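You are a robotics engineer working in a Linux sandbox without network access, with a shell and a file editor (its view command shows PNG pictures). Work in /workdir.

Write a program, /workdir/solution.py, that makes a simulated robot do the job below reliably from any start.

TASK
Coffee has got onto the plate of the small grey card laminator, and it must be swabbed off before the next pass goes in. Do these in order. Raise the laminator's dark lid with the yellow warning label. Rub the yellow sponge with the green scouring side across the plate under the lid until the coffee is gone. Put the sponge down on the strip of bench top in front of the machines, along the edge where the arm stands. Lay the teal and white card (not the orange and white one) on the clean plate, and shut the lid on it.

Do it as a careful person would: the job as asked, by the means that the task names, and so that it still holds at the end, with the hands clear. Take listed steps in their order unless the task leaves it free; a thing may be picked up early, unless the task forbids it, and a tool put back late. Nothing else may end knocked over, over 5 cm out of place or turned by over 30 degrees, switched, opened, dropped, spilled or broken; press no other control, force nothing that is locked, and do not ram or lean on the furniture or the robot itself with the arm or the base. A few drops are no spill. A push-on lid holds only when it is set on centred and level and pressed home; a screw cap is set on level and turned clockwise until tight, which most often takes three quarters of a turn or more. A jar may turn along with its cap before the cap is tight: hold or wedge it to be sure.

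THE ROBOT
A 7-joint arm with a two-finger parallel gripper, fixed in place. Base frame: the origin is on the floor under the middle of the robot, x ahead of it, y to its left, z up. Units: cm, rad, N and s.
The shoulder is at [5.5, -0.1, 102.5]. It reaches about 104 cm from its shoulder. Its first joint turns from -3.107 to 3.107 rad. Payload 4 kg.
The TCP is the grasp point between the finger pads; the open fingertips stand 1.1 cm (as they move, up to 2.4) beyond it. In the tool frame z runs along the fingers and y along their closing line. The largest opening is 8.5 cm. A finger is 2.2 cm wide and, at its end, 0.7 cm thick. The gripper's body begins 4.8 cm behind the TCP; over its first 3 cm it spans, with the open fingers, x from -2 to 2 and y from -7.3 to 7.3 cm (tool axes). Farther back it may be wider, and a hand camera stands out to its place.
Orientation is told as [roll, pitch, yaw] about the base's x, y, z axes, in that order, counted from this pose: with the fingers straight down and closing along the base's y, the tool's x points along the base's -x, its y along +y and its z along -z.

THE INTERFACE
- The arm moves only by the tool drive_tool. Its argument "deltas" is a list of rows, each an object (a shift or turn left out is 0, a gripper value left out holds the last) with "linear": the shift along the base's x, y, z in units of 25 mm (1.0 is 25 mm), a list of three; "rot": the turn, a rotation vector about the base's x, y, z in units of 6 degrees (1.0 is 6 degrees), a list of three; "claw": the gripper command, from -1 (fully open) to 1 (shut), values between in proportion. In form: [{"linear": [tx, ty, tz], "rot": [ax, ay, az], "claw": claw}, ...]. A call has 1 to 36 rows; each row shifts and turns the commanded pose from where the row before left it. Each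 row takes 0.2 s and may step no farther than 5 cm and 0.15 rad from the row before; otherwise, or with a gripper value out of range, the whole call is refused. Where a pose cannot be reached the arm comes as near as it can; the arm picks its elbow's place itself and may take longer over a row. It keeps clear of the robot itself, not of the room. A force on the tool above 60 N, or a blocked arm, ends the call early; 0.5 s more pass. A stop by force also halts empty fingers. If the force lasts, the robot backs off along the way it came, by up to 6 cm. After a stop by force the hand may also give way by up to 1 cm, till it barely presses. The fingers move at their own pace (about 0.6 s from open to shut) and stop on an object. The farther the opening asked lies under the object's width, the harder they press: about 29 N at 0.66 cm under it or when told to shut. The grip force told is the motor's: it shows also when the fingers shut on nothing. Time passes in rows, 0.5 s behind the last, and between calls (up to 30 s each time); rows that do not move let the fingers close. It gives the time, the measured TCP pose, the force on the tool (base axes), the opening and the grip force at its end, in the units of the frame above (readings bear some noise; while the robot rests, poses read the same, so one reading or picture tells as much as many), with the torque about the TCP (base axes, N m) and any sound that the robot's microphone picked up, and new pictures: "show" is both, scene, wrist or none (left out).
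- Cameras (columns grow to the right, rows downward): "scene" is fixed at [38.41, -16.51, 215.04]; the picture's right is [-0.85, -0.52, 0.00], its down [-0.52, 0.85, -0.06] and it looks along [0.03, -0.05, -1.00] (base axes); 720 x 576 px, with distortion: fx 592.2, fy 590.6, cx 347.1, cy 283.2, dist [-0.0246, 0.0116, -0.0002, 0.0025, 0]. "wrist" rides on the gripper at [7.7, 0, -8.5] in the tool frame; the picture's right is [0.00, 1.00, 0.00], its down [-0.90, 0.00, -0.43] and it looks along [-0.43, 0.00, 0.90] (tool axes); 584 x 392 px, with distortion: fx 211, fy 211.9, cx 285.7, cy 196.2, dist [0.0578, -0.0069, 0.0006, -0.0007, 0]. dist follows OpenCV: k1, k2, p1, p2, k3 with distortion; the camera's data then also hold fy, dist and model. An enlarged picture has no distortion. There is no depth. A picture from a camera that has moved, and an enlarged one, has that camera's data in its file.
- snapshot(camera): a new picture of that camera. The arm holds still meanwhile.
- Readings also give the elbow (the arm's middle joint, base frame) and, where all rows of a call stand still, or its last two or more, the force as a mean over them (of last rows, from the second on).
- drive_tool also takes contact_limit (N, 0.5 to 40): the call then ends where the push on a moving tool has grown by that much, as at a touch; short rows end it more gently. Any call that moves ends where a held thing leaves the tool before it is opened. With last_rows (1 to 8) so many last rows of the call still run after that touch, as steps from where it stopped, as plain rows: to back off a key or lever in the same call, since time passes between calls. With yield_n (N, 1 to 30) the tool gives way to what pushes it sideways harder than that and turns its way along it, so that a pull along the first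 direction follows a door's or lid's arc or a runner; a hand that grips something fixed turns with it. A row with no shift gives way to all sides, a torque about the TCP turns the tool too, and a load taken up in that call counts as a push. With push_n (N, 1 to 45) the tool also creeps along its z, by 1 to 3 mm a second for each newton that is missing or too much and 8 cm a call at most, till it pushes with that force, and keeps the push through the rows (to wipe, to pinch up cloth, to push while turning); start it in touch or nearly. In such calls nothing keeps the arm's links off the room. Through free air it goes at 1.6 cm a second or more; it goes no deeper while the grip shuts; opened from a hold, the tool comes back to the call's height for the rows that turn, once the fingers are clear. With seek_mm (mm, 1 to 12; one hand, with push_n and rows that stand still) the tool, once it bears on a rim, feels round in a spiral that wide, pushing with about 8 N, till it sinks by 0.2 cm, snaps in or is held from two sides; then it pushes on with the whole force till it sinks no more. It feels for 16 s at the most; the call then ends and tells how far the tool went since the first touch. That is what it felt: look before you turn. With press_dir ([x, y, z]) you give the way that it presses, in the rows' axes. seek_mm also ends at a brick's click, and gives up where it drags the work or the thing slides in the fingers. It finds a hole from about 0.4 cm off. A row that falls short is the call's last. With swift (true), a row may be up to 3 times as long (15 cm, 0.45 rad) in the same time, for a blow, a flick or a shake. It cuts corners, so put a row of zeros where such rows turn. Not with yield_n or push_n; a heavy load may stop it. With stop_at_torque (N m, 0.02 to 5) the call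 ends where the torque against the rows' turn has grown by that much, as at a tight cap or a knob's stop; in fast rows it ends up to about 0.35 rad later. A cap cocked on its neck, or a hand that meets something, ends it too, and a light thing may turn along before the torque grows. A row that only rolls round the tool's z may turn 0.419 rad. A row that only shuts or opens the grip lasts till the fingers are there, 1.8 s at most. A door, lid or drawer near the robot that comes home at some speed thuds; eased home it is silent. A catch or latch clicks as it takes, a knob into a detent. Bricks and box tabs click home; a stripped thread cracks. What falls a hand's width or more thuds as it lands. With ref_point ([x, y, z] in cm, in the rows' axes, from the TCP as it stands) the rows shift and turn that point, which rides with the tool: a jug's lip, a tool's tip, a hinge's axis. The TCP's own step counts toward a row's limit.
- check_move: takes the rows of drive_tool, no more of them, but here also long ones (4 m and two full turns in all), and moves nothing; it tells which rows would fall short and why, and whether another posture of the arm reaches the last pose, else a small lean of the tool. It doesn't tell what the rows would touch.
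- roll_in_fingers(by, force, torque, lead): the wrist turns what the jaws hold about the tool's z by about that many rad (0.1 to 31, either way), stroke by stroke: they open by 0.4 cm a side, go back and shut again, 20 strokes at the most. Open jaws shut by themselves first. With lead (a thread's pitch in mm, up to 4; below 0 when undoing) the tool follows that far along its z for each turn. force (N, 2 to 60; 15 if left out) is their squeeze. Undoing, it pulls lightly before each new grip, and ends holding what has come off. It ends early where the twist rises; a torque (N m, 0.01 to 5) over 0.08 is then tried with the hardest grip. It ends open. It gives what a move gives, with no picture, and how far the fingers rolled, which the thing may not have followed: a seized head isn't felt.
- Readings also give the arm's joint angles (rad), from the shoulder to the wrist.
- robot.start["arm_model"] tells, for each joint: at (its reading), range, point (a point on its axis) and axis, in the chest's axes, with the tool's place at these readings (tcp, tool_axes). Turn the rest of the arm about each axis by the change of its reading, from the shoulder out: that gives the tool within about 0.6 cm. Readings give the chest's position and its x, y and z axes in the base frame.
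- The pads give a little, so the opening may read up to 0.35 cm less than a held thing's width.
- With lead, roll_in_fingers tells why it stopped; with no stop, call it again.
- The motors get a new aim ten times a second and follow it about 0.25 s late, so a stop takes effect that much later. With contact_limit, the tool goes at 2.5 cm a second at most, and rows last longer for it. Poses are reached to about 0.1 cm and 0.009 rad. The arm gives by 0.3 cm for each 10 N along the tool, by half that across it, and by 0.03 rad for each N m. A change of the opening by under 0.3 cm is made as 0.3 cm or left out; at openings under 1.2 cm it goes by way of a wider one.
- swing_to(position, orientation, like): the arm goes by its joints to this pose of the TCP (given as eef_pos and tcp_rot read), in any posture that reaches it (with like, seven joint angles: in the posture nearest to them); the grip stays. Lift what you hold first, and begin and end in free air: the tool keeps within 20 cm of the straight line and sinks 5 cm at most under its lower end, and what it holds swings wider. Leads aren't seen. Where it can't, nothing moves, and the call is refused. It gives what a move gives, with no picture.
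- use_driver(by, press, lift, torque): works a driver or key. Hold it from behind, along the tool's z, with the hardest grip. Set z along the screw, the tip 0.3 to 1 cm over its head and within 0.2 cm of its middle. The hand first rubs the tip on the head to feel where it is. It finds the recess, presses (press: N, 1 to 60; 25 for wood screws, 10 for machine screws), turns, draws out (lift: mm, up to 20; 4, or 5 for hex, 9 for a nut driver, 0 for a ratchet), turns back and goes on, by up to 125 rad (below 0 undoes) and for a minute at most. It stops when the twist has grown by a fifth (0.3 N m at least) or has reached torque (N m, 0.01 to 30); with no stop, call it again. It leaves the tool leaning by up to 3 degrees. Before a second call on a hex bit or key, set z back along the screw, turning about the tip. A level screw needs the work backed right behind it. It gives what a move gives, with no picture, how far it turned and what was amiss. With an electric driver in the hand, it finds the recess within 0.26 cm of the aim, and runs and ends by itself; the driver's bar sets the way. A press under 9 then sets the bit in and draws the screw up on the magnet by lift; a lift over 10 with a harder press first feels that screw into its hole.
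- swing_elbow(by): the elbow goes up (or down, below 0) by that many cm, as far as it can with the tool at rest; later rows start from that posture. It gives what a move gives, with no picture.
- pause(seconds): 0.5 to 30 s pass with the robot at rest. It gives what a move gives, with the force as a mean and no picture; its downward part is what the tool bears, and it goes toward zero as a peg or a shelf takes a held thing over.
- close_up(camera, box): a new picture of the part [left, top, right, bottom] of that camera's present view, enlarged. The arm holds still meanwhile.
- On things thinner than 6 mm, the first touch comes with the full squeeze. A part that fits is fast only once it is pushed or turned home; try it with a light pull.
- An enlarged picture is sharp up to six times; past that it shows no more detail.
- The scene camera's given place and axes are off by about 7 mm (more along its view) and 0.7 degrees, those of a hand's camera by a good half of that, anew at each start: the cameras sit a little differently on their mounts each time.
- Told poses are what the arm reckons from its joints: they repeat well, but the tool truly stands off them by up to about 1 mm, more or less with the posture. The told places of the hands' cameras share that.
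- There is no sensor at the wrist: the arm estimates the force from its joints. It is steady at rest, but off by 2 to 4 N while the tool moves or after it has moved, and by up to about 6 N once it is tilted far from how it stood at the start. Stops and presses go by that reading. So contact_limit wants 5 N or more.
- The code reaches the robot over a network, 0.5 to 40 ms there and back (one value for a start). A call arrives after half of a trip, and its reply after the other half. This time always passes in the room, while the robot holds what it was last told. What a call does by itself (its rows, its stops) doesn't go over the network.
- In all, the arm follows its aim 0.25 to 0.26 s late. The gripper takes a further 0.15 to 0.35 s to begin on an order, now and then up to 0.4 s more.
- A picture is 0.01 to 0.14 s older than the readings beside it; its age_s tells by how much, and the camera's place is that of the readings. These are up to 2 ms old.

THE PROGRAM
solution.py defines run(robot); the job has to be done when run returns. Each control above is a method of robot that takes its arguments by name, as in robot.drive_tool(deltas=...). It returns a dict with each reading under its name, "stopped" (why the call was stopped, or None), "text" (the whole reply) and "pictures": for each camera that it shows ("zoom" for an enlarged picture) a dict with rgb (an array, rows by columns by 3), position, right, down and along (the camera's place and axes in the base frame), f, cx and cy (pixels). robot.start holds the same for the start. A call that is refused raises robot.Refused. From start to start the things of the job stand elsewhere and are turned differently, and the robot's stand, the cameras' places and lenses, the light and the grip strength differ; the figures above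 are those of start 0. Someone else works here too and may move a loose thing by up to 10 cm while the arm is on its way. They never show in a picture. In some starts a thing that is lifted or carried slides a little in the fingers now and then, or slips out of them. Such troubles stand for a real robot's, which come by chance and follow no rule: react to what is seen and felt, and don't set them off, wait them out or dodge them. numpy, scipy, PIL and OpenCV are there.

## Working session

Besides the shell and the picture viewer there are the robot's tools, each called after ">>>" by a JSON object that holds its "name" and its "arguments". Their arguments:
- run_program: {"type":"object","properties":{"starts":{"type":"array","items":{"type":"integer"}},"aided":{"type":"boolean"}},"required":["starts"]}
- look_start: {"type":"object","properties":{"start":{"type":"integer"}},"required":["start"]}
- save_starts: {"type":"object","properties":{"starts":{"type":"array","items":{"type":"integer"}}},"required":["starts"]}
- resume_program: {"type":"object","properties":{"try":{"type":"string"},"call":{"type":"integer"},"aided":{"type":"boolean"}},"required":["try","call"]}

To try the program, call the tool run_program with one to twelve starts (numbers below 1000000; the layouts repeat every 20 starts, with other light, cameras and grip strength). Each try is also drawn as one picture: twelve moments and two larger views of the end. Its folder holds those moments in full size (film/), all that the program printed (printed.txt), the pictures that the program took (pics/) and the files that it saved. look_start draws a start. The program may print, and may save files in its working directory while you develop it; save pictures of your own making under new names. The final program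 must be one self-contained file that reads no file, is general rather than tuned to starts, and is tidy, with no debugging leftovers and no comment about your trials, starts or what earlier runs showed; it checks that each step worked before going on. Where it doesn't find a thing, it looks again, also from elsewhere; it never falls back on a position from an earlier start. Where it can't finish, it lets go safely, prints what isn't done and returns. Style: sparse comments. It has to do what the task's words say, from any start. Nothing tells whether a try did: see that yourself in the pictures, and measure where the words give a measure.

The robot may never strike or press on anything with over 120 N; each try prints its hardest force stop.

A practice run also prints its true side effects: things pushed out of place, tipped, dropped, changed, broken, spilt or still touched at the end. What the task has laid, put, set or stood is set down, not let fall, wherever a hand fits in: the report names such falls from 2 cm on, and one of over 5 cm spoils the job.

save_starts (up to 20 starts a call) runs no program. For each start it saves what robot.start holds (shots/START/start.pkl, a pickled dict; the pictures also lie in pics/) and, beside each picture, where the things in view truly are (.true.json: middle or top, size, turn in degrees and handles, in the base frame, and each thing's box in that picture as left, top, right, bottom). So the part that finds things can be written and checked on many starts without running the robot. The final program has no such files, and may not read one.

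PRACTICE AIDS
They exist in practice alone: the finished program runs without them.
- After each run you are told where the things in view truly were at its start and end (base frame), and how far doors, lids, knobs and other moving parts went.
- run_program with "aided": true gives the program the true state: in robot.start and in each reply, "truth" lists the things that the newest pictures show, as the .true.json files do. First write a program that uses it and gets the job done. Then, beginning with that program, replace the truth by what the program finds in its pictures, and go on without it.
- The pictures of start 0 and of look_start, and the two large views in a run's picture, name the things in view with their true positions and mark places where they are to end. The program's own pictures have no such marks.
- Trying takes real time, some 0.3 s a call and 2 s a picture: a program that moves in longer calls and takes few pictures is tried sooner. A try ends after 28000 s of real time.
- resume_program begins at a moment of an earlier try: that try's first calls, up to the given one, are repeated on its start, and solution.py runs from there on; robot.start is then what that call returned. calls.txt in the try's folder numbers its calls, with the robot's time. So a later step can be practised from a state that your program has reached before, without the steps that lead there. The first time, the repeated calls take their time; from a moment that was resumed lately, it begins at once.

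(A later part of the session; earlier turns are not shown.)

```bash
cd /workdir && cat src/2_vision.py src/4_eyes.py
```

```text
class View:
    """A picture with its camera's pose in a frame; `mount` corrects the told pose."""

    def __init__(self, picture, frame, mount=np.zeros(6), opening=None):
        self.picture, self.opening = picture, opening
        axes = np.column_stack([picture[name] for name in ("right", "down", "along")])
        told = np.asarray(picture["position"], float)
        self.position, self.axes = frame.from_base(
            (told + axes @ mount[:3], axes @ Rotation.from_rotvec(mount[3:]).as_matrix()))

    def pixels(self, local):
        picture = self.picture
        depth = np.maximum(local[..., 2], 1e-3)
        x, y = np.clip(local[..., 0] / depth, -2, 2), np.clip(local[..., 1] / depth, -2, 2)
        k1, k2, p1, p2, k3 = picture.get("dist", np.zeros(5))
        r = x * x + y * y
        gain = 1 + r * (k1 + r * (k2 + r * k3))
        column = x * gain + 2 * p1 * x * y + p2 * (r + 2 * x * x)
        row = y * gain + p1 * (r + 2 * y * y) + 2 * p2 * x * y
        return np.stack([picture["cx"] + picture["f"] * column,
                         picture["cy"] + picture.get("fy", picture["f"]) * row], -1)

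    def project(self, points):
        return self.pixels((points - self.position) @ self.axes)

    def unhidden(self):
        """Mask of the pixels that the gripper does not cover."""
        mask = np.ones(self.picture["rgb"].shape[:2], np.uint8)
        if self.opening is not None:
            camera_axes = np.array([[0, -0.902, -0.431], [1, 0, 0], [0, -0.431, 0.902]])
            for part in hand_parts(self.opening):
                local = (part - HAND_CAMERA) @ camera_axes
                outline = self.pixels(local[local[:, 2] > 1]).astype(np.int32)
                cv2.fillConvexPoly(mask, cv2.convexHull(outline), 0)
            margin = 2 * int(0.025 * self.picture["f"]) + 1
            mask = cv2.erode(mask, np.ones((margin, margin), np.uint8))
        return mask


class Patch:
    """A level rectangle about `centre`, redrawn from a view as if seen from straight above."""

    def __init__(self, view, centre, half_x, half_y, cell):
        self.cell = cell
        self.corner = np.asarray(centre, float) - (half_x, half_y, 0)
        self.x, self.y = np.meshgrid(self.corner[0] + np.arange(0, 2 * half_x, cell),
                                     self.corner[1] + np.arange(0, 2 * half_y, cell))
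        points = np.stack([self.x, self.y, np.full_like(self.x, self.corner[2])], -1)
        source = view.project(points).astype(np.float32)
        self.seen = cv2.remap(view.unhidden(), source, None, cv2.INTER_NEAREST) > 0
        self.rgb = 1 + cv2.remap(view.picture["rgb"].astype(np.float32), source, None,
                                 cv2.INTER_LINEAR, borderMode=cv2.BORDER_REPLICATE)
        self.red, self.green, self.blue = np.moveaxis(self.rgb, -1, 0)

    def point(self, column, row):
        return self.corner + (column * self.cell, row * self.cell, 0)

    def smooth(self, field, length):
        return cv2.GaussianBlur(field.astype(np.float32), (0, 0), length / self.cell)

    def covered_by(self, rect, grow=0.0):
        cos, sin = np.cos(np.radians(rect.yaw)), np.sin(np.radians(rect.yaw))
        x, y = self.x - rect.centre[0], self.y - rect.centre[1]
        return ((abs(cos * x + sin * y) <= rect.size[0] / 2 + grow) &
                (abs(cos * y - sin * x) <= rect.size[1] / 2 + grow))

    def blobs(self, mask, least_area):
        """Rectangles round the mask's blobs, largest first; the score is the area."""
        outlines, _ = cv2.findContours((mask & self.seen).astype(np.uint8), cv2.RETR_LIST,
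                                       cv2.CHAIN_APPROX_SIMPLE)
        found = []
        for outline in outlines:
            hull = cv2.convexHull(outline)
            moments = cv2.moments(hull)
            area = moments["m00"] * self.cell ** 2
            if area >= least_area:
                _, size, yaw = cv2.minAreaRect(hull)
                centre = self.point(moments["m10"] / moments["m00"], moments["m01"] / moments["m00"])
                found.append(Rect(centre, fold(yaw + 90 * (size[0] < size[1])),
                                  (max(size) * self.cell, min(size) * self.cell), area))
        return sorted(found, key=lambda rect: -rect.score)

    def match(self, field, size, yaws=range(0, 180, 6)):
        """The rectangle of this size with `field` near 1 just inside it and near 0 just outside."""
        field = np.where(self.seen, np.clip(field, 0, 1) - 0.5, 0).astype(np.float32)
        reach = int((np.hypot(*size) / 2 + 0.8) / self.cell)
        y, x = np.mgrid[-reach:reach + 1, -reach:reach + 1] * self.cell
        starts = []
        for yaw in yaws:
            cos, sin = np.cos(np.radians(yaw)), np.sin(np.radians(yaw))
            out = np.maximum(abs(cos * x + sin * y) - size[0] / 2, abs(cos * y - sin * x) - size[1] / 2)
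            inside, around = out < 0, (out >= 0) & (out < 0.6)
            kernel = inside / inside.sum() - 0.5 * around / around.sum()
            _, peak, _, place = cv2.minMaxLoc(cv2.filter2D(field, -1, kernel, borderType=cv2.BORDER_CONSTANT))
            starts.append((peak, *self.point(*place)[:2], yaw))

        along = np.linspace(-0.88, 0.88, 24)
        normals = np.repeat([(1, 0), (-1, 0), (0, 1), (0, -1)], len(along), axis=0)
        rim = (normals + abs(normals[:, ::-1]) * np.tile(along, 4)[:, None]) * size / 2
        soft = self.smooth(field, 0.12)

        def contrast(fit, gap):
            points = np.vstack([rim - gap * normals, rim + gap * normals]) @ turn("z", fit[2])[:2, :2].T
            cells = (points + fit[:2] - self.corner[:2]) / self.cell
            values = ndimage.map_coordinates(soft, cells.T[::-1], order=1)
            return values[:len(rim)].mean() - values[len(rim):].mean()

        start = np.array(max(starts)[1:])
        simplex = start + np.vstack([np.zeros(3), np.diag([0.15, 0.15, 2.5])])
        fit = minimize(lambda fit: -contrast(fit, 0.12), start, method="Nelder-Mead",
                       options={"initial_simplex": simplex, "xatol": 0.01, "fatol": 1e-4}).x
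        return Rect(np.array([fit[0], fit[1], self.corner[2]]), fold(fit[2]), size, contrast(fit, 0.4))

    def yellowness(self):
        return (np.minimum(self.red, self.green) - self.blue) / self.rgb.max(-1)

    def greenness(self):
        return (self.green - np.maximum(self.red, 1.5 * self.blue - 0.5 * self.red)) / (self.green + 10)

    def tealness(self):
        return (np.minimum(self.green, 1.25 * self.blue) - np.maximum(self.red, 0.85 * self.blue)) / (self.green + 20)

    def bare_bench(self):
        red, green, blue = np.moveaxis(self.smooth(self.rgb, 0.2), -1, 0)
        return self.seen & (red > 1.17 * green) & (abs(green - blue) < 0.42 * (red - blue))


def find_laminator(picture, opening=None):
    """Rough frame of the shut laminator: a yellow bar on dark grey with a green key beside it."""
    bench = Frame()
    view = View(picture, bench, opening=opening)
    wide = Patch(view, LABEL[2] * UP, 110, 110, 0.25)
    best, best_score = None, 0.0
    for level in (0.15, 0.25, 0.35):
        for bar in wide.blobs((wide.yellowness() > level) & (wide.green > 0.72 * wide.red), 4):
            if not (5.5 < bar.size[0] < 8.6 and bar.size[1] < 3):
                continue
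            for yaw in (bar.yaw, bar.yaw + 180):
                frame = bench.moved(bar.centre - turn("z", yaw) @ LABEL, yaw)
                near = View(picture, frame, opening=opening)
                lid, keys = Patch(near, LABEL, 5, 5, 0.2), Patch(near, KEY, 5, 5, 0.1)
                ground = np.median(lid.rgb, axis=(0, 1))
                green = keys.blobs(keys.greenness() > 0.1, 3)
                if not green or green[0].score > 16 or np.ptp(ground) > 0.35 * ground.max():
                    continue
                score = 2.5 - np.linalg.norm(green[0].centre - KEY)
                if score > best_score:
                    seen, known = green[0].centre - LABEL, KEY - LABEL
                    twist = np.degrees(np.arctan2(seen[1], seen[0]) - np.arctan2(known[1], known[0]))
                    best, best_score = frame.moved(np.zeros(3), twist), score
    return best


def find_landmarks(view, slack, lid_raised):
    """(known point, pixel) of the key, the display and the label or plate, where wholly in view."""
    def dark_line(patch):
        light = patch.smooth(patch.green, 0.04)
        return light < 0.72 * ndimage.grey_closing(ndimage.grey_opening(light, 5), int(0.7 / patch.cell))

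    def dark_field(patch):
        light = patch.smooth(patch.blue, 0.04)
        return light < 0.66 * np.median(Patch(view, (DISPLAY + KEY) / 2, 4, 4, 0.2).blue)

    marks = [(KEY, (3.7, 2.4), lambda patch: patch.smooth(patch.greenness(), 0.04) > 0.15),
             (DISPLAY, (6.5, 2.7), dark_line),
             (PLATE_Z * UP, PLATE, dark_field) if lid_raised else
             (LABEL, (7.0, 1.6), lambda patch: patch.smooth(patch.yellowness(), 0.04) > 0.25)]
    sightings = []
    for point, size, mask in marks:
        patch = Patch(view, point, size[0] / 2 + slack, size[1] / 2 + slack, 0.04)
        for blob in patch.blobs(mask(patch), 0.7 * size[0] * size[1]):
            if (np.allclose(blob.size, size, rtol=0.06, atol=0.4 + 0.04 * slack)
                    and patch.seen[patch.covered_by(blob, 0.1)].all()):
                sightings.append((point, view.project(blob.centre)))
                break
    return sightings


def fit_frame(sightings, frame, mount, calibrate):
    """Frame, camera mount and misses in cm that best explain (picture, point, pixel) sightings."""
    spread = np.array([20, 20, 5, 30, 0.3, 0.3, 0.4, 0.006, 0.006, 0.006])
    free = np.arange(10) if calibrate else np.array([0, 1, 3])

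    def unpack(values):
        change = np.zeros(10)
        change[free] = values * spread[free]
        return frame.moved(change[:3], change[3]), change[4:] if calibrate else mount

    def misses(values):
        views = [View(picture, *unpack(values)) for picture, _, _ in sightings]
        return np.array([(view.project(point) - pixel) * np.linalg.norm(point - view.position) / picture["f"]
                         for view, (picture, point, pixel) in zip(views, sightings)])

    def costs(values):
        scaled = misses(values).ravel() / 0.02
        return np.concatenate([scaled / (1 + (scaled / 2) ** 2) ** 0.25, values])

    values = least_squares(costs, np.zeros(len(free))).x
    return (*unpack(values), np.linalg.norm(misses(values), axis=1))


def find_edge(view, centre, half_x, half_y):
    """Pose on the line where the red top meets the wooden edging, y inward; or None."""
    patch = Patch(view, (centre[0], centre[1], 0), half_x, half_y, 0.1)
    wood = patch.smooth((patch.green - patch.blue) * patch.seen, 0.07)
    band = ndimage.uniform_filter1d(wood, 7, axis=0)
    bare = ndimage.uniform_filter1d(patch.bare_bench().astype(float), 15, axis=0)
    level = np.median(patch.red[patch.seen]) if patch.seen.any() else np.inf
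    likely = ((np.roll(bare, -14, 0) > 0.8) & np.roll(patch.seen, 10, 0) &
              (np.roll(band, 6, 0) - np.roll(band, -6, 0) > 0.2 * level))
    likely[:12] = likely[-15:] = False
    drop = -np.gradient(wood, axis=0) * likely
    columns = np.flatnonzero(drop.max(0) > 0)
    if len(columns) < 60:
        return None
    x, y = patch.x[0, columns] - centre[0], patch.y[drop.argmax(0)[columns], 0]
    picks = np.linspace(0, len(x) - 1, 14).astype(int)
    lines = [np.polyfit(x[[a, b]], y[[a, b]], 1) for a in picks for b in picks if a < b]
    agree = max((abs(np.polyval(line, x) - y) < 0.2 for line in lines), key=np.sum)
    slope, middle = np.polyfit(x[agree], y[agree], 1)
    if agree.sum() < 60 or abs(slope) > 0.7:
        return None
    return np.array([centre[0], middle, 0.0]), turn("z", np.degrees(np.arctan(slope)))


def on_laminator(point):
    return all(low < value < high for low, value, high in zip(HOUSING[0], point[:2], HOUSING[1]))


def find_lying(view, centre, half_x, half_y, height, seeds, match):
    """The best match that starts from a blob of `seeds`, on the bench or on the laminator."""
    found = []
    for support in (0.0, PLATE_Z):
        wide = Patch(view, (centre[0], centre[1], support + height), half_x, half_y, 0.2)
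        for blob in wide.blobs(seeds(wide), 8)[:3]:
            patch = Patch(view, blob.centre, 9, 9, 0.08)
            seed = seeds(patch) & patch.covered_by(blob) & patch.seen
            rect = match(patch, seed) if seed.any() else None
            if rect and on_laminator(rect.centre) == (support > 0):
                found.append(rect)
    return max(found, key=lambda rect: rect.score, default=None)


def find_sponge(view, centre, half_x, half_y):
    def match(patch, seed):
        green = patch.greenness()
        rect = patch.match(green / np.median(green[seed]), SPONGE[:2])
        return rect if rect.score > 0.55 else None

    return find_lying(view, centre, half_x, half_y, SPONGE[2],
                      lambda patch: patch.smooth(patch.greenness(), 0.2) > 0.14, match)


def card_field(patch):
    """Near 1 on teal and on white, near 0 on what lies round a card in the patch's middle."""
    outer = np.hypot(patch.x - patch.x.mean(), patch.y - patch.y.mean()) > 6
    ground = np.percentile(patch.blue[outer], 70)
    white = max(np.percentile(patch.blue[~outer], 97), ground + 25)
    return np.clip(patch.tealness() / 0.15, 0, 1) + np.clip((patch.blue - ground) / (white - ground), 0, 1)


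def find_card(view, centre, half_x, half_y):
    def match(patch, seed):
        rect = patch.match(card_field(patch), CARD)
        return rect if rect.score > 0.6 and seed[patch.covered_by(rect)].mean() > 0.2 else None

    return find_lying(view, centre, half_x, half_y, CARD_THICKNESS,
                      lambda patch: patch.smooth(patch.tealness(), 0.2) > 0.06, match)


def coffee_area(view):
    """Square cm of the plate that are browner than the rest of it."""
    patch = Patch(view, PLATE_Z * UP, PLATE[0] / 2 - 0.25, PLATE[1] / 2 - 0.25, 0.04)
    tint = np.log(patch.smooth(patch.red, 0.07) / patch.smooth(patch.blue, 0.07))
    return np.count_nonzero((tint > np.percentile(tint, 25) + 0.25) | ~patch.seen) * patch.cell ** 2


def room_map(patch, edge, occupied):
    """A function that gives, for points, their distance from the nearest thing on the bench."""
    on_top = edge.inset(np.stack([patch.x, patch.y, np.zeros_like(patch.x)], -1)) > 1.2
    things = ndimage.binary_opening(occupied & on_top, np.ones((4, 4)))
    things[-1] = True
    distance = ndimage.distance_transform_edt(~things) * patch.cell
    return lambda points: ndimage.map_coordinates(
        distance, ((points - patch.corner) / patch.cell).T[1::-1], order=1, mode="nearest")


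def same_place(found, expected, tolerance):
    return bool(found and np.linalg.norm(found.centre - expected.centre) < tolerance
                and abs(fold(found.yaw - expected.yaw)) < 7)


class Eyes:
    """Takes pictures, and keeps the arm's frame and the cameras true to the laminator."""

    def __init__(self, robot, arm):
        self.robot, self.arm = robot, arm
        self.mount, self.scene_error, self.edge_in_base = np.zeros(6), np.zeros(3), None
        first, (tcp, axes) = View(robot.start["pictures"]["wrist"], Frame(np.zeros(3))), arm.sensed()
        self.lens, self.camera_on_tool = first, (axes.T @ (first.position - tcp), axes.T @ first.axes)

    @property
    def edge(self):
        """The bench's front edge as a frame within the laminator's."""
        point, axes = self.arm.frame.from_base(self.edge_in_base)
        return Frame(point - axes[:, 0] * (point @ axes[:, 0]), np.degrees(np.arctan2(axes[1, 0], axes[0, 0])))

    def look(self, centre, radius):
        """The hand camera's view from where it is, enlarged to a ball about `centre`."""
        self.arm.rest()
        (tcp, axes), (offset, camera_axes) = self.arm.pose, self.camera_on_tool
        local = ((centre - tcp) @ axes - offset) @ camera_axes
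        height, width = self.lens.picture["rgb"].shape[:2]
        middle, half = self.lens.pixels(local), radius * self.lens.picture["f"] / max(local[2], 1.0)
        box = np.clip(np.append(middle - half, middle + half), 0, (width, height) * 2).astype(int)
        if min(box[2:] - box[:2]) < 30 or box[2] - box[0] > 0.8 * width:
            picture = self.robot.snapshot(camera="wrist")["pictures"]["wrist"]
        else:
            picture = self.robot.close_up(camera="wrist", box=box.tolist())["pictures"]["zoom"]
        return View(picture, self.arm.frame, self.mount, self.arm.opening)

    def overhead(self):
        view = View(self.robot.snapshot(camera="scene")["pictures"]["scene"], self.arm.frame)
        view.position = view.position - self.arm.frame.axes.T @ self.scene_error
        return view

    @staticmethod
    def viewpoint(target, distance, heading, lean):
        """The pose from which the target shows clear above the fingers."""
        axes = hand(heading, lean)
        return target - axes @ (HAND_CAMERA + distance * np.array([-0.18, 0, 0.984])), axes

    def views(self, target, distance, radius, stances):
        """Views of the target from each (heading, lean) that the arm can take."""
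        for heading, lean in stances:
            pose = self.viewpoint(target, distance, heading, lean)
            if self.arm.clearance(pose, SPONGE[2], FULLY_OPEN) > 1.5 and self.arm.begin([pose]):
                yield self.look(target, radius)

    def bench_views(self, target, distance, radius):
        bearing = self.arm.bearing(target)
        stances = [(bearing + 15, 25), (bearing - 45, 30), (bearing, 5), (bearing, 45), (bearing + 60, 25)]
        return islice(self.views(target, distance, radius, stances), 3)

    def spot_laminator(self, pictures):
        """Take the rough frame from either camera; swing the arm aside if neither shows it."""
        first_joint = self.arm.joints[0]
        for aside in (0.0, 0.8, -0.8, 1.6):
            if aside:
                self.arm.swing(np.append(np.clip(first_joint + aside, -3, 3), self.arm.raised(self.arm.joints)[1:]))
            if aside or not pictures:
                pictures = self.robot.drive_tool(deltas=[{}], show="both")["pictures"]
            from_above = find_laminator(pictures["scene"])
            frame = from_above or find_laminator(pictures["wrist"], self.arm.opening)
            if frame:
                self.arm.frame, self.arm.obstacles = frame, [HOUSING, LID_SHUT]
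                return from_above
        raise Unfinished("the laminator is not to be seen")

    def survey(self):
        """Measure the laminator's place and the hand camera's mount together, from several sides."""
        middle = np.array([5.0, 0.0, 7.0])
        for pictures in (self.robot.start["pictures"], None, None):
            from_above, sightings = self.spot_laminator(pictures), []
            for distance, heading, lean in ((30, -25, 50), (23, -70, 46), (22, -30, 42), (22, 5, 52), (24, 0, 68)):
                slack = 1.5 if len(sightings) > 1 else 5.0
                stances = [(heading, lean), (heading, lean + 12)]
                for view in islice(self.views(middle, distance, 11 + slack, stances), 1):
                    sightings += [(view.picture, *mark) for mark in find_landmarks(view, slack, False)]
                if len(sightings) > 1:
                    self.arm.frame, self.mount, misses = fit_frame(sightings, self.arm.frame, None, True)
            if len(sightings) >= 9 and np.percentile(misses, 75) < 0.1:
                if from_above:
                    self.scene_error = from_above.origin - self.arm.frame.origin
                return
        raise Unfinished("the laminator's place could not be measured")

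    def realign(self, view, slack, lid_raised):
        """The view again, after the frame has followed any shift of the laminator; None if not seen."""
        sightings = [(view.picture, *mark) for mark in find_landmarks(view, slack, lid_raised)]
        if len(sightings) < 2:
            return None
        frame, _, misses = fit_frame(sightings, self.arm.frame, self.mount, False)
        if misses.max() > 0.25:
            return None
        if np.linalg.norm(frame.origin - self.arm.frame.origin) > (0.12 if len(sightings) > 2 else 0.4):
            self.arm.frame = frame
        return View(view.picture, self.arm.frame, self.mount, view.opening)

    def plate_views(self):
        """Views of the open laminator, with the frame made true to each."""
        for view in self.views(np.array([3.0, 0.0, PLATE_Z]), 23, 16, [(-15, 48), (-45, 50), (0, 60)]):
            view = self.realign(view, 2.0, True) or self.realign(view, 11.0, True)
            if view:
                yield view

    def note_edge(self, view, x, half_x):
        """Measure the bench's edge abreast of x; False if the view does not show it."""
        known = self.edge_in_base is not None
        centre = self.edge.point(x, 0) if known else (x, -30)
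        edge = find_edge(view, centre, half_x, 6 if known else 20)
        if edge:
            self.edge_in_base = self.arm.frame.to_base(edge)
        return edge is not None

    def search(self, finder, near=None):
        """A close measurement of a loose thing: first where it is expected, then along the bench."""
        def close_look(point):
            for view in self.plate_views() if on_laminator(point) else self.bench_views(point, 22, 15):
                thing = finder(view, point, 16, 16)
                if thing:
                    if not on_laminator(point):
                        self.note_edge(view, point[0], 14)
                    return thing
            return None

        thing = close_look(near) if near is not None else None
        for x, y in ((-8, -23), (10, -20), (-30, -24), (-14, -6), (-50, -24)):
            if thing:
                break
            for view in self.bench_views(np.array([x, y, 0.0]), 32, 60):
                if self.edge_in_base is None:
                    self.note_edge(view, x, 25)
                glimpse = finder(view, (x, y), 36, 30)
                thing = glimpse and close_look(glimpse.centre)
                if thing:
                    break
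        return thing or close_look(PLATE_Z * UP)
```

```bash
cd /workdir && cat dev/tail.py dev/lib.py dev/sum.py mk.sh dev/ed.py; ls runs | tail -20
```

```text
# ---- debug tail
np.set_printoptions(suppress=True, precision=2, linewidth=200)
_run = run
def run(robot):
    import sys, traceback
    log = open("log.txt", "w")
    S = {}
    def P(*a): a[0] and print(*a, file=log, flush=True)
    def tru(name):
        for t in S['arm'].reply.get('truth') or []:
            if t['name'] == name: return t
    def tpos(name):
        t = tru(name)
        if not t: return ''
        f = S['arm'].frame
        return f"{f.from_base((np.array(t.get('centre') or t['top']), np.eye(3)))[0]} {fold(t['yaw'] - f.yaw) if 'yaw' in t else 0:.1f} t{t.get('tilt', t.get('top_z', ''))}"
    def wrap(cls, name, fmt):
        old = getattr(cls, name)
        def new(self, *a, **k):
            r = old(self, *a, **k)
            if isinstance(self, Arm): S['arm'] = self
            P(fmt(self, a, k, r, sys._getframe(1).f_code.co_name)); return r
        setattr(cls, name, new)
    def st(a, who):
        l = a.reply
        x = tpos('archive pass') if who in ('slide', 'carry') else tpos('sponge') if who in ('take', 'rub', 'lower', 'swab', 'set_down', 'let_go') else (tru('card laminator hot lid') or {}).get('now', '') if who == 'turn_to' else ''
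        return f"t{l['time']:.0f} {a.pose[0]} e{a.pose[0] - a.frame.from_base(a.aim)[0]} F{np.round(a.frame.axes.T @ l['contact_force'], 1)} w{l['width']}/{l['grip_force']} | {x} {(l['stopped'] or '').replace('the force on the tool changed by as much as was asked','touch')[:100]} {l.get('sound', '')}" + (f" q{a.joints}" if abs(a.joints[2]) > 0.9 or abs(a.joints[5]) < 0.15 else '') + ''.join(' TEXT ' + x for x in l['text'].split(chr(10)) if 'short' in x or 'reach' in x or 'hear' in x or 'sound' in x)
    wrap(Arm, 'move', lambda s, a, k, r, w: f"{w}.move {'' if r else 'STOP '}" + st(s, w))
    wrap(Arm, 'grip', lambda s, a, k, r, w: f"{w}.grip{a[0]:.1f} " + st(s, w))
    wrap(Arm, 'swing', lambda s, a, k, r, w: f" swing {r} {s.pose[0]} q{s.joints} dq{abs(s.joints - a[0]).max():.2f} {s.reply['stopped'] or ''}")
    wrap(Arm, 'swing_directly', lambda s, a, k, r, w: f"  via {s.pose[0]}{' LOAD' if s.load else ''}" if r and (len(a) < 2 or a[1] is None) else '')
    wrap(Eyes, 'survey', lambda s, a, k, r, w: f"SURVEY {s.arm.frame.origin} {s.arm.frame.yaw:.2f} mount {s.mount * [1, 1, 1, 57, 57, 57]} scene {s.scene_error} | {tpos('laminator plate')}")
    wrap(Eyes, 'realign', lambda s, a, k, r, w: f" realign {bool(r)} {s.arm.frame.origin} {s.arm.frame.yaw:.2f} | {tpos('laminator plate')}")
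    wrap(Eyes, 'note_edge', lambda s, a, k, r, w: f" edge {r} " + (f"{s.edge.origin} {s.edge.yaw:.2f}" if r else ''))
    wrap(Eyes, 'search', lambda s, a, k, r, w: f"SEARCH {a[0].__name__} " + (f"{r.centre} {r.yaw:.1f} s{r.score:.2f}" if r else 'None') + ' | ' + tpos('sponge' if 'sponge' in a[0].__name__ else 'archive pass'))
    class Spy:
        def __getattr__(self, n): return getattr(real, n)
        def swing_to(self, **k):
            try: return real.swing_to(**k)
            except real.Refused as e:
                P(' REFUSED', str(e)[:300], np.round(k['like'], 2)); raise
    real, robot = robot, Spy()
    g = globals()
    def gw(name, fmt):
        old = g[name]
        def new(*a, **k):
            r = old(*a, **k); P(fmt(a, r)); return r
        new.__name__ = name; g[name] = new
    gw('coffee_area', lambda a, r: f"COFFEE {r:.3f}")
    gw('same_place', lambda a, r: f" same {r} " + (f"{a[0].centre - a[1].centre} {fold(a[0].yaw - a[1].yaw):.1f} s{a[0].score:.2f}" if a[0] else 'None'))
    try: _run(robot)
    except Exception: P(traceback.format_exc()); print(traceback.format_exc()[-600:])
import glob,json,numpy as np,cv2
np.set_printoptions(suppress=True,precision=2,linewidth=170)
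exec(''.join(open(f).read() for f in sorted(glob.glob('/workdir/src/*.py'))))
from common import load,loadpic
def trueframe(s):
    pl=load(s%20)[1]['laminator plate']; F=turn('z',pl['yaw']); o=F.T@np.array(pl['top'][:2]+[0])
    o=np.round((o-[3,3,0])/5)*5+[3,3,88]
    return Frame(F@o,pl['yaw'])
def save(ims,cols,name='a'):
    H=max(i.shape[0] for i in ims);W=max(i.shape[1] for i in ims)
    ims=[np.pad(np.clip(i,0,255).astype(np.uint8),((0,H-i.shape[0]),(0,W-i.shape[1]),(0,0))) for i in ims]
    ims+=[ims[0]*0]*(-len(ims)%cols)
    cv2.imwrite(f'/workdir/pics/{name}.png',np.vstack([np.hstack(ims[i:i+cols]) for i in range(0,len(ims),cols)])[...,::-1])
import sys,glob,re
for d in sorted(glob.glob(f'/workdir/runs/{sys.argv[1]}_start*'),key=lambda d:int(d.split('start')[1])):
    L=open(d+'/log.txt').read().split('\n'); print('==',d.split('/')[-1],open(d+'/printed.txt').read().strip()[:110],'refused',sum('REFUSED' in l for l in L),'slides',sum(l.startswith('slide.grip8.5') for l in L),[l[7:] for l in L if l.startswith('COFFEE')])
    for l in L:
        if (('STOP' in l and 'touch' not in l) or 'swing False' in l or 'same False' in l or 'realign False' in l or 'None' in l or 'TEXT' in l or 'Error' in l or 'edge False' in l
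            or ('touch' in l and not l.startswith(('slide','lower')))): print('  ',l[:190])
    s=[l for l in L if l.startswith('SEARCH find_card')]; t=[l for l in L if l.startswith('SEARCH find_sponge')]
    print('  ',t[-1][12:] if t else '','//',s[-1][12:] if s else '')
#!/bin/sh
# ./mk.sh -> clean solution ; ./mk.sh d -> with debug tail (writes log.txt)
cd /workdir; cat src/*.py > solution.py; [ -n "$1" ] && cat dev/tail.py >> solution.py; python3 -c "import ast;ast.parse(open('solution.py').read())"; wc -l solution.py
def sub(p,*pairs):
    p='/workdir/'+p
    s=open(p).read()
    for a,b in zip(pairs[::2],pairs[1::2]):
        assert s.count(a)>=1,(p,a)
        s=s.replace(a,b)
    open(p,'w').write(s)
def cut(p,a,b,new):
    p='/workdir/'+p
    s=open(p).read(); i=s.index(a); j=s.index(b,i)
    open(p,'w').write(s[:i]+new+s[j:])
013_start2
013_start3
013_start4
014_start1
014_start2
015_start1
016_start1
016_start10
016_start11
016_start5
016_start6
016_start7
016_start8
016_start9
017_start12
017_start14
017_start15
017_start16
017_start17
017_start18
```

```bash
cd /workdir && cut -c1-200 runs/017_start18/log.txt | grep -v '^turn_to' | head -150
```

```text
 swing True [ -2.43 -15.95  18.71] q[-1.69  0.34 -0.02  1.74  2.17 -0.41 -1.91] dq0.02 
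 swing True [-6.9  -4.31 14.24] q[-1.11  0.67  0.04  1.27  0.82  0.81 -1.33] dq0.04 
  via [ -1.79 -11.03  28.34]
 swing True [-0.83 -9.99 14.22] q[-1.58  0.55 -0.01  1.44 -0.39  0.47  0.55] dq0.01 
  via [  4.81 -13.26  28.85]
 swing True [  6.08 -12.62  12.11] q[-1.92  0.86 -0.03  1.06 -0.97  1.06  1.64] dq0.03 
 swing True [  4.99 -15.26   9.56] q[-1.99  0.86  0.01  1.43 -1.5   1.05  2.2 ] dq0.01 
SURVEY [ 17.74 -78.48  88.09] 224.88 mount [ 0.46  0.07  0.44 -0.06  0.23 -0.  ] scene [ 1.76  1.94 -0.09] | [ 0.04 -0.01  5.41] 0.1 t
 swing True [ -0.02 -14.56  11.74] q[-1.96  0.81  0.02  1.62 -1.7   1.13  2.4 ] dq0.02 
 realign True [ 17.74 -78.48  88.09] 224.88 | [ 0.04 -0.01  5.41] 0.1 t
 swing True [ -0.34 -12.43  12.34] q[-1.74  0.59  0.    1.53 -1.04  0.58  1.47] dq0.01 
 realign True [ 17.74 -78.48  88.09] 224.88 | [ 0.04 -0.01  5.41] 0.1 t
take.grip8.5 t70 [ -0.35 -12.4   12.32] e[-0.01  0.05  0.01] F[ 1.9 -1.3  1. ] w8.51/0.1 | [ -8.62 -18.35   1.51] 0.0 t91.2  
 swing True [-13.41 -33.16  20.09] q[-1.67  0.07  0.09  1.76 -0.26  0.93  0.59] dq0.09 
 edge True [  0.01 -31.     0.  ] 0.01
 swing True [-12.42 -26.55  13.53] q[-1.6   0.25  0.05  1.77 -0.28  0.74  0.61] dq0.05 
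 edge True [ -0.02 -31.     0.  ] -0.04
SEARCH find_sponge [ -8.46 -18.36   3.2 ] -44.4 s0.86 | [ -8.62 -18.35   1.51] 0.0 t91.2
 swing True [ -8.09 -18.7   10.76] q[-1.86  0.85 -0.04  0.99 -0.69  1.54  1.95] dq0.04 
 same True [-0.22  0.06  0.  ] -0.1 s0.83
take.move t85 [ -8.09 -18.66   6.76] e[0.03 0.04 0.03] F[-0.6 -0.7  1. ] w8.51/0.1 | [ -8.62 -18.35   1.51] 0.0 t91.2  
take.move t87 [ -8.11 -18.68   3.2 ] e[ 0.01  0.02 -0.03] F[-0.9 -0.6  1.7] w8.51/0.0 | [ -8.62 -18.35   1.51] 0.0 t91.2  
take.grip4.4 t88 [ -8.03 -18.73   3.48] e[ 0.09 -0.04  0.25] F[-0.3 -1.7  4.5] w4.6/5.8 | [ -8.62 -18.2    1.51] 0.0 t91.3  
take.move t90 [ -8.14 -18.69  10.71] e[-0.02  0.   -0.02] F[-0.9  0.1  1.7] w4.56/4.4 | [ -8.76 -18.06   8.41] 0.0 t98.4  
 swing True [  0.02 -15.05  10.73] q[-1.83  0.68 -0.    1.35 -0.86  0.88  1.53] dq0.01 
 realign True [ 17.74 -78.48  88.09] 224.88 | [ 0.04 -0.01  5.41] 0.1 t
rub.move t96 [-0.04 -3.01 10.68] e[-0.04 -0.03 -0.05] F[1.  0.4 1. ] w4.56/4.4 | [-0.02 -2.06  8.41] 0.0 t98.3  
rub.move t97 [-0.01 -0.99 10.7 ] e[-0.01 -0.01 -0.03] F[0.9 0.1 1.2] w4.56/4.8 | [-0.03 -0.08  8.41] 0.0 t98.3  
lower.move t100 [ 0.02 -1.02  8.7 ] e[ 0.02 -0.04  0.52] F[ 0.8 -0.9  7. ] w4.6/5.8 | [ 0.04 -0.16  7.01] 0.0 t96.7  
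rub.move t115 [ 0.18 -2.22  8.86] e[ 0.18 -0.24  0.26] F[ 3.8 -0.3  4.6] w4.6/5.5 | [ 0.4  -1.22  7.01] 0.0 t96.8  
rub.move t118 [ -0.06 -15.15  10.7 ] e[-0.06 -0.18 -0.03] F[ 1.1 -0.1  1.2] w4.56/4.2 | [  0.   -14.23   8.41] 0.0 t98.4  
 realign True [ 17.74 -78.48  88.09] 224.88 | [ 0.04 -0.01  5.41] 0.1 t
COFFEE 0.000
 REFUSED it found no way there; nothing moved [-0.2  -0.34  0.    2.08 -2.26 -1.08  0.96]
 REFUSED it found no way there; nothing moved [-1.02  0.16 -0.    1.72 -1.56 -0.1   1.25]
  via [-13.89   0.06  26.41] LOAD
  via [-29.41  -0.09  36.88] LOAD
  via [-29.41  -0.09  36.88] LOAD
 REFUSED it found no way there; nothing moved [-0.2  -0.34  0.    2.08 -2.26 -1.08  0.96]
  via [-40.38 -11.33  37.36] LOAD
  via [-45.43 -28.63  29.45] LOAD
  via [-45.43 -28.63  29.45] LOAD
  via [-45.43 -28.63  29.45] LOAD
 swing True [-47.48 -25.73  10.71] q[-0.18  0.26  0.02  2.08 -2.26 -1.07  0.96] dq0.02 
set_down.move t132 [-47.41 -25.74   5.2 ] e[ 0.02 -0.03 -0.03] F[ 2.4 -1.  -0.5] w4.56/5.0 | [-46.57 -25.28   2.91] 0.0 t92.9  
lower.move STOP t135 [-47.46 -25.68   3.38] e[-0.03  0.02 -0.  ] F[ 3.1 -0.1  3.6] w4.6/6.3 | [-46.64 -25.21   1.51] 0.0 t91.2 stopped in row 13: touch; the commanded pose now lies on the row's line, 
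let_go.grip8.5 t137 [-47.46 -25.7    3.36] e[-0.03  0.   -0.02] F[ 3.  -0.1 -0.3] w8.47/0.1 | [-46.79 -25.36   1.51] 0.0 t91.2  
let_go.move t138 [-47.42 -25.72   9.22] e[ 0.04 -0.02 -0.14] F[ 3.  -0.3 -1.1] w8.47/0.0 | [-46.79 -25.36   1.51] 0.0 t91.2  
 swing True [-44.97 -34.29  10.38] q[-1.04 -0.2   0.07  2.35 -0.39  0.66  0.87] dq0.08 
 edge True [ -0.01 -31.08   0.  ] -0.01
SEARCH find_sponge [-46.69 -25.5    3.2 ] 28.4 s0.90 | [-46.79 -25.36   1.51] 0.0 t91.2
 swing True [-13.39 -33.18  20.04] q[-1.71  0.07  0.05  1.77 -0.26  0.92  0.6 ] dq0.05 
 swing True [-25.42 -35.61  10.47] q[-1.63 -0.05  0.01  2.23 -0.38  0.62  0.81] dq0.01 
 edge True [ -0.   -31.08   0.  ] -0.00
SEARCH find_card [-22.6  -27.14   0.08] 88.7 s0.98 | [-22.6  -27.14  -0.09] 89.1 t0
 swing True [-16.1  -35.41  16.2 ] q[-1.68  0.02  0.1   1.95 -0.3   0.81  0.67] dq0.10 
 swing True [-22.64 -26.45   8.43] q[-1.35  0.4   0.02  1.62 -0.01  1.12  0.59] dq0.02 
slide.grip2.0 t159 [-22.62 -26.47   8.43] e[-0.02 -0.03 -0.04] F[-0.1 -1.  -0.3] w1.99/0.1 | [-22.6  -27.14  -0.09] 89.1 t0  
slide.move t160 [-22.61 -26.44   4.95] e[-0.01  0.   -0.02] F[-1.7 -0.1 -0.8] w1.99/0.0 | [-22.6  -27.14  -0.09] 89.1 t0  
 same True [-0.04  0.01  0.  ] -0.1 s0.57
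slide.move t162 [-22.59 -26.41   3.19] e[0.02 0.03 0.02] F[-1.   0.3 -0.2] w1.99/0.0 | [-22.6  -27.14  -0.09] 89.1 t0  
slide.move STOP t165 [-22.58 -26.44   2.44] e[ 0.03 -0.01 -0.01] F[-1.3 -0.5  1.1] w1.99/0.1 | [-22.6  -27.14  -0.09] 89.1 t0 stopped in row 13: touch; the commanded pose now lies on the row's line, a
slide.move t165 [-22.58 -26.44   2.42] e[ 0.03 -0.01  0.23] F[-2.1 -1.8  6.2] w1.99/0.2 | [-22.6  -27.14  -0.09] 89.1 t0  
slide.move t173 [ -2.24 -25.26   2.44] e[-0.24  0.12  0.25] F[-2.1  0.1  4.1] w1.99/0.2 | [ -3.37 -25.97  -0.09] 88.1 t0  
slide.move t175 [ -2.51 -25.21   3.41] e[-0.27  0.04 -0.03] F[ 0.1 -0.3  0.1] w1.99/0.0 | [ -3.3  -26.04  -0.09] 88.1 t0  
slide.move t176 [ -2.77 -25.28   8.42] e[-0.26 -0.06  0.01] F[-0.1 -0.1 -0.5] w1.99/0.0 | [ -3.3  -26.04  -0.09] 88.1 t0  
slide.grip8.5 t177 [ -2.75 -25.28   8.4 ] e[-0.24 -0.07 -0.01] F[-0.1 -0.1 -0.5] w8.51/0.0 | [ -3.3  -26.04  -0.09] 88.1 t0  
 swing True [ -7.13 -33.45  10.31] q[-1.78  0.27  0.04  1.86 -0.32  0.64  0.65] dq0.04 
 edge True [ -0.01 -30.98   0.  ] -0.01
SEARCH find_card [ -3.36 -25.98   0.08] 87.7 s0.98 | [ -3.3  -26.04  -0.09] 88.1 t0
 swing True [ -7.59 -34.12  16.21] q[-1.77  0.19  0.07  1.76 -0.28  0.81  0.61] dq0.07 
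 swing True [ -3.31 -25.94   7.85] q[-1.62  0.71  0.05  1.1  -0.03  1.33 -0.73] dq0.05 
slide.grip6.3 t189 [ -3.31 -25.94   7.85] e[ 0.05  0.04 -0.01] F[-0.4 -0.1  0.9] w6.33/0.2 | [ -3.3  -26.04  -0.09] 88.1 t0  
slide.move t190 [ -3.4  -26.01   4.35] e[-0.04 -0.02 -0.01] F[-0.5 -0.5  0.1] w6.33/0.1 | [ -3.3  -26.04  -0.09] 88.1 t0  
 same True [-0.   -0.01  0.  ] -0.0 s0.70
slide.move t192 [ -3.33 -25.94   2.57] e[0.03 0.05 0.01] F[-0.6 -0.  -0.2] w6.33/0.0 | [ -3.3  -26.04  -0.09] 88.1 t0  
slide.move STOP t195 [ -3.33 -25.96   1.84] e[0.03 0.02 0.01] F[ 0.4 -1.1  1.6] w6.33/0.7 | [ -3.3  -26.04  -0.09] 88.1 t0 stopped in row 13: touch; the commanded pose now lies on the row's line, as f
slide.move t196 [ -3.34 -25.96   1.82] e[0.02 0.03 0.23] F[-0.4 -1.6  4.8] w6.37/0.9 | [ -3.3  -26.04  -0.09] 88.1 t0  
slide.move t200 [ -2.09 -25.87   1.84] e[-0.09  0.11  0.25] F[-1.8  1.1  5. ] w6.37/1.0 | [ -2.09 -25.97  -0.09] 58.1 t0  
slide.move t202 [ -2.1  -25.88   2.82] e[-0.01 -0.01 -0.02] F[0.  0.  0.2] w6.33/0.2 | [ -2.09 -25.97  -0.09] 58.1 t0  
slide.move t202 [ -2.11 -25.93   7.77] e[-0.01 -0.05 -0.05] F[-0.   0.1  0.6] w6.33/0.1 | [ -2.09 -25.97  -0.09] 58.1 t0  
slide.grip8.5 t204 [ -2.1  -25.89   7.8 ] e[ 0.   -0.01 -0.02] F[-0.3  0.4  0.9] w8.51/0.0 | [ -2.09 -25.97  -0.09] 58.1 t0  
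 swing True [ -7.09 -33.38  10.32] q[-1.83  0.27 -0.01  1.85 -0.3   0.64  0.64] dq0.01 
 edge True [ -0.03 -30.99   0.  ] -0.05
SEARCH find_card [ -2.14 -25.94   0.08] 58.2 s0.98 | [ -2.09 -25.97  -0.09] 58.1 t0
 swing True [ -2.15 -24.93   8.44] q[-1.64  0.74  0.02  1.01 -0.01  1.38  0.87] dq0.02 
slide.grip2.5 t216 [ -2.14 -24.94   8.47] e[0.   0.   0.03] F[-0.1 -0.2  0.3] w2.49/0.1 | [ -2.09 -25.97  -0.09] 58.1 t0  
slide.move t216 [ -2.15 -24.95   4.91] e[-0.01 -0.01 -0.03] F[ 0.6 -0.1  0.6] w2.49/0.1 | [ -2.09 -25.97  -0.09] 58.1 t0  
 same True [-0.01  0.01  0.  ] -0.2 s0.59
slide.move t218 [ -2.13 -24.94   3.16] e[ 0.01 -0.01  0.02] F[ 1.4 -0.7  0.4] w2.49/0.0 | [ -2.09 -25.97  -0.09] 58.1 t0  
slide.move STOP t222 [ -2.1  -24.92   2.42] e[ 0.04  0.01 -0.  ] F[ 1.4 -0.8  1.3] w2.49/0.1 | [ -2.09 -25.97  -0.09] 58.1 t0 stopped in row 14: touch; the commanded pose now lies on the row's line, a
slide.move t222 [ -2.1  -24.92   2.41] e[0.04 0.01 0.24] F[ 1.8 -1.2  4.9] w2.49/0.0 | [ -2.09 -25.97  -0.09] 58.1 t0  
slide.move t224 [ -2.16 -29.7    2.41] e[-0.02  0.14  0.24] F[0.3 2.5 4.4] w2.49/0.3 | [ -2.23 -30.64  -0.09] 58.1 t0  
slide.move t226 [ -2.19 -29.75   3.4 ] e[-0.02 -0.05 -0.01] F[ 0.2  0.9 -0.1] w2.49/0.1 | [ -2.16 -30.71  -0.09] 58.1 t0  
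slide.move t227 [ -2.23 -29.75   8.41] e[-0.04 -0.    0.01] F[-0.6  0.4 -0.8] w2.49/0.1 | [ -2.16 -30.71  -0.09] 58.1 t0  
slide.grip8.5 t228 [ -2.23 -29.75   8.4 ] e[-0.04 -0.    0.  ] F[-0.6  0.4 -0.5] w8.51/0.0 | [ -2.16 -30.71  -0.09] 58.1 t0  
 swing True [ -7.66 -37.89  10.45] q[-1.83  0.21  0.07  1.94 -0.34  0.63  0.69] dq0.07 
 edge True [ -0.13 -30.98   0.  ] -0.24
SEARCH find_card [ -2.17 -30.69   0.08] 58.5 s0.97 | [ -2.16 -30.71  -0.09] 58.1 t0
  via [ -5.89 -39.45  32.34]
 swing True [ -2.04 -40.04  10.04] q[-2.5   0.95  0.02  1.81 -1.42  1.65  1.19] dq0.02 
carry.grip2.2 t240 [ -2.04 -40.03  10.07] e[ 0.01  0.04 -0.01] F[ 2.8 -1.8  2.8] w2.2/0.0 | [ -2.16 -30.71  -0.09] 58.1 t0  
carry.move t241 [ -1.99 -40.08   0.06] e[ 0.06 -0.01 -0.02] F[ 3.8 -1.5  2.6] w2.2/0.1 | [ -2.16 -30.71  -0.09] 58.1 t0  
carry.move t244 [ -2.12 -35.52   0.12] e[-0.02  0.04  0.04] F[ 3.3 -2.3  1.6] w2.2/0.1 | [ -2.16 -30.71  -0.09] 58.1 t0  
carry.grip0.0 t245 [ -2.12 -35.54   0.11] e[-0.02  0.03  0.03] F[ 3.3 -2.3  1.5] w0.08/27.3 | [ -2.16 -30.71   0.11] 58.1 t0  
carry.move t246 [ -2.12 -35.54   0.87] e[-0.02  0.03 -0.01] F[ 2.9 -2.2  1.6] w0.08/27.2 | [ -2.16 -30.71   0.91] 58.1 t0  
carry.move t250 [ -1.18 -20.63  13.92] e[-0.06 -0.02  0.03] F[ 1.3 -0.8  1.5] w0.08/27.3 | [ -1.19 -16.99  10.81] 50.1 t40  
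 swing False [ -2.16 -21.2   26.11] q[-1.8   0.38  0.24  1.54 -1.17  1.04  0.27] dq1.52 the held thing left the tool; the commanded pose is now the measured one
 swing True [-3.01 -8.92 12.43] q[-1.49  0.61 -0.33  1.74 -1.22 -0.64 -0.56] dq0.07 
carry.move t258 [ -3.06 -11.95  18.38] e[-0.06 -0.03 -0.05] F[ 3.7 -0.6 -0.4] w0.0/26.7 | [ -2.46 -18.69  -0.09] 58.1 t0  
carry.grip8.5 t259 [ -3.04 -11.96  18.48] e[-0.03 -0.05  0.05] F[ 3.8 -0.4 -0.3] w8.51/0.1 | [ -2.46 -18.69  -0.09] 58.1 t0  
 swing True [ -0.33 -12.45  12.36] q[-1.75  0.59 -0.01  1.53 -1.04  0.57  1.47] dq0.01 
 realign True [ 17.74 -78.48  88.09] 224.88 | [ 0.04 -0.01  5.41] 0.1 t
 swing True [-6.28 -9.25 11.92] q[-1.59  0.53 -0.35  1.73 -1.62 -0.33  1.58] dq0.05 
 realign True [ 17.74 -78.48  88.09] 224.88 | [ 0.04 -0.01  5.41] 0.1 t
  via [  1.92 -14.57  27.98]
 swing True [  3.03 -14.01   9.49] q[-1.92  0.79  0.02  1.42 -1.35  0.95  2.03] dq0.02 
 realign True [ 17.74 -78.48  88.09] 224.88 | [ 0.04 -0.01  5.41] 0.1 t
 swing True [-13.4  -33.09  20.01] q[-1.66  0.07  0.1   1.76 -0.25  0.93  0.59] dq0.10 
 swing True [ -6.79 -26.39  10.41] q[-1.68  0.37  0.03  1.7  -0.3   0.69  0.61] dq0.03 
 edge True [ -0.02 -31.07   0.  ] -0.05
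SEARCH find_card [ -2.48 -18.62   0.08] 58.2 s0.97 | [ -2.46 -18.69  -0.09] 58.1 t0
 swing True [ -6.78 -30.73  16.25] q[-1.78  0.25  0.01  1.68 -0.25  0.83  0.58] dq0.02 
 swing True [ -2.51 -18.61   7.86] q[-1.56  0.87  0.01  0.79 -0.01  1.48 -1.34] dq0.01 
slide.grip6.3 t297 [ -2.52 -18.6    7.86] e[-0.04  0.01  0.  ] F[-0.6 -0.1 -1. ] w6.33/0.1 | [ -2.46 -18.69  -0.09] 58.1 t0  
slide.move t298 [ -2.5  -18.64   4.32] e[-0.01 -0.02 -0.04] F[-0.7  0.7 -0.2] w6.33/0.1 | [ -2.46 -18.69  -0.09] 58.1 t0  
 same True [0.01 0.07 0.  ] -0.3 s0.66
slide.move t299 [ -2.51 -18.59   2.6 ] e[-0.03  0.02  0.04] F[-0.6  0.8  0.4] w6.33/0.1 | [ -2.46 -18.69  -0.09] 58.1 t0  
slide.move t303 [ -2.45 -18.57   1.81] e[0.04 0.04 0.55] F[-0.6 -0.   6.7] w6.4/1.9 | [ -2.46 -18.69  -0.09] 58.1 t0  
slide.move t303 [ -2.44 -18.57   1.82] e[0.04 0.05 0.26] F[0.1 0.7 4.6] w6.37/1.5 | [ -2.46 -18.69  -0.09] 58.1 t0  
slide.move t307 [ -1.97 -25.88   1.81] e[0.05 0.19 0.25] F[-0.3  2.7  5.2] w6.37/1.3 | [ -1.74 -25.19  -0.09] 58.1 t0  
slide.move t308 [ -1.95 -25.83   2.82] e[0.03 0.04 0.01] F[ 0.4  0.5 -0.1] w6.33/0.1 | [ -1.74 -25.33  -0.09] 58.1 t0  
slide.move t309 [ -1.93 -25.78   7.81] e[ 0.01  0.06 -0.01] F[-0.3 -0.  -0.3] w6.33/0.0 | [ -1.74 -25.33  -0.09] 58.1 t0  
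slide.grip8.5 t310 [ -1.94 -25.77   7.81] e[ 0.01  0.06 -0.01] F[-0.4 -0.2  0.1] w8.51/0.1 | [ -1.74 -25.33  -0.09] 58.1 t0  
 swing True [ -7.11 -33.46  10.37] q[-1.82  0.27 -0.01  1.85 -0.29  0.63  0.63] dq0.01 
 edge True [ -0.05 -31.05   0.  ] -0.10
SEARCH find_card [ -1.79 -25.32   0.08] 57.8 s0.98 | [ -1.74 -25.33  -0.09] 58.1 t0
 swing True [ -1.77 -24.36   8.43] q[-1.65  0.77 -0.01  0.98  0.    1.4   0.85] dq0.01 
slide.grip2.5 t322 [ -1.77 -24.36   8.45] e[ 0.02 -0.04  0.01] F[ 0.1 -0.6 -0.1] w2.49/0.0 | [ -1.74 -25.33  -0.09] 58.1 t0  
slide.move t323 [ -1.77 -24.37   4.89] e[ 0.01 -0.05 -0.05] F[ 0.4  0.8 -0.5] w2.49/0.1 | [ -1.74 -25.33  -0.09] 58.1 t0  
 same True [0.   0.02 0.  ] -0.2 s0.59
slide.move t325 [ -1.73 -24.36   3.2 ] e[ 0.06 -0.03  0.06] F[-0.8  0.1 -0.3] w2.49/0.0 | [ -1.74 -25.33  -0.09] 58.1 t0  
slide.move STOP t328 [ -1.74 -24.26   2.41] e[ 0.04  0.07 -0.01] F[-0.4  0.2  0.6] w2.49/0.0 | [ -1.74 -25.33  -0.09] 58.1 t0 stopped in row 13: touch; the commanded pose now lies on the row's line, a
slide.move t329 [ -1.74 -24.26   2.4 ] e[0.04 0.07 0.24] F[-1.1 -0.5  3.8] w2.49/0.0 | [ -1.74 -25.33  -0.09] 58.1 t0  
slide.move t331 [ -1.81 -29.71   2.42] e[-0.02  0.19  0.26] F[-1.6  1.8  3.7] w2.49/0.2 | [ -1.8  -30.64  -0.09] 58.1 t0  
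slide.move t333 [ -1.9  -29.74   3.41] e[-0.08 -0.03 -0.01] F[-0.6 -0.6 -1.4] w2.49/0.1 | [ -1.94 -30.78  -0.09] 58.1 t0  
slide.move t334 [ -1.95 -29.79   8.3 ] e[-0.05 -0.05 -0.11] F[-0.   0.8 -1. ] w2.49/0.0 | [ -1.94 -30.78  -0.09] 58.1 t0  
slide.grip8.5 t335 [ -1.96 -29.76   8.36] e[-0.06 -0.02 -0.05] F[ 0.1  0.8 -0.6] w8.51/0.1 | [ -1.94 -30.78  -0.09] 58.1 t0  
 swing True [ -7.29 -37.92  10.42] q[-1.87  0.21  0.04  1.93 -0.34  0.62  0.69] dq0.04 
 edge True [ -0.12 -31.03   0.  ] -0.22
```

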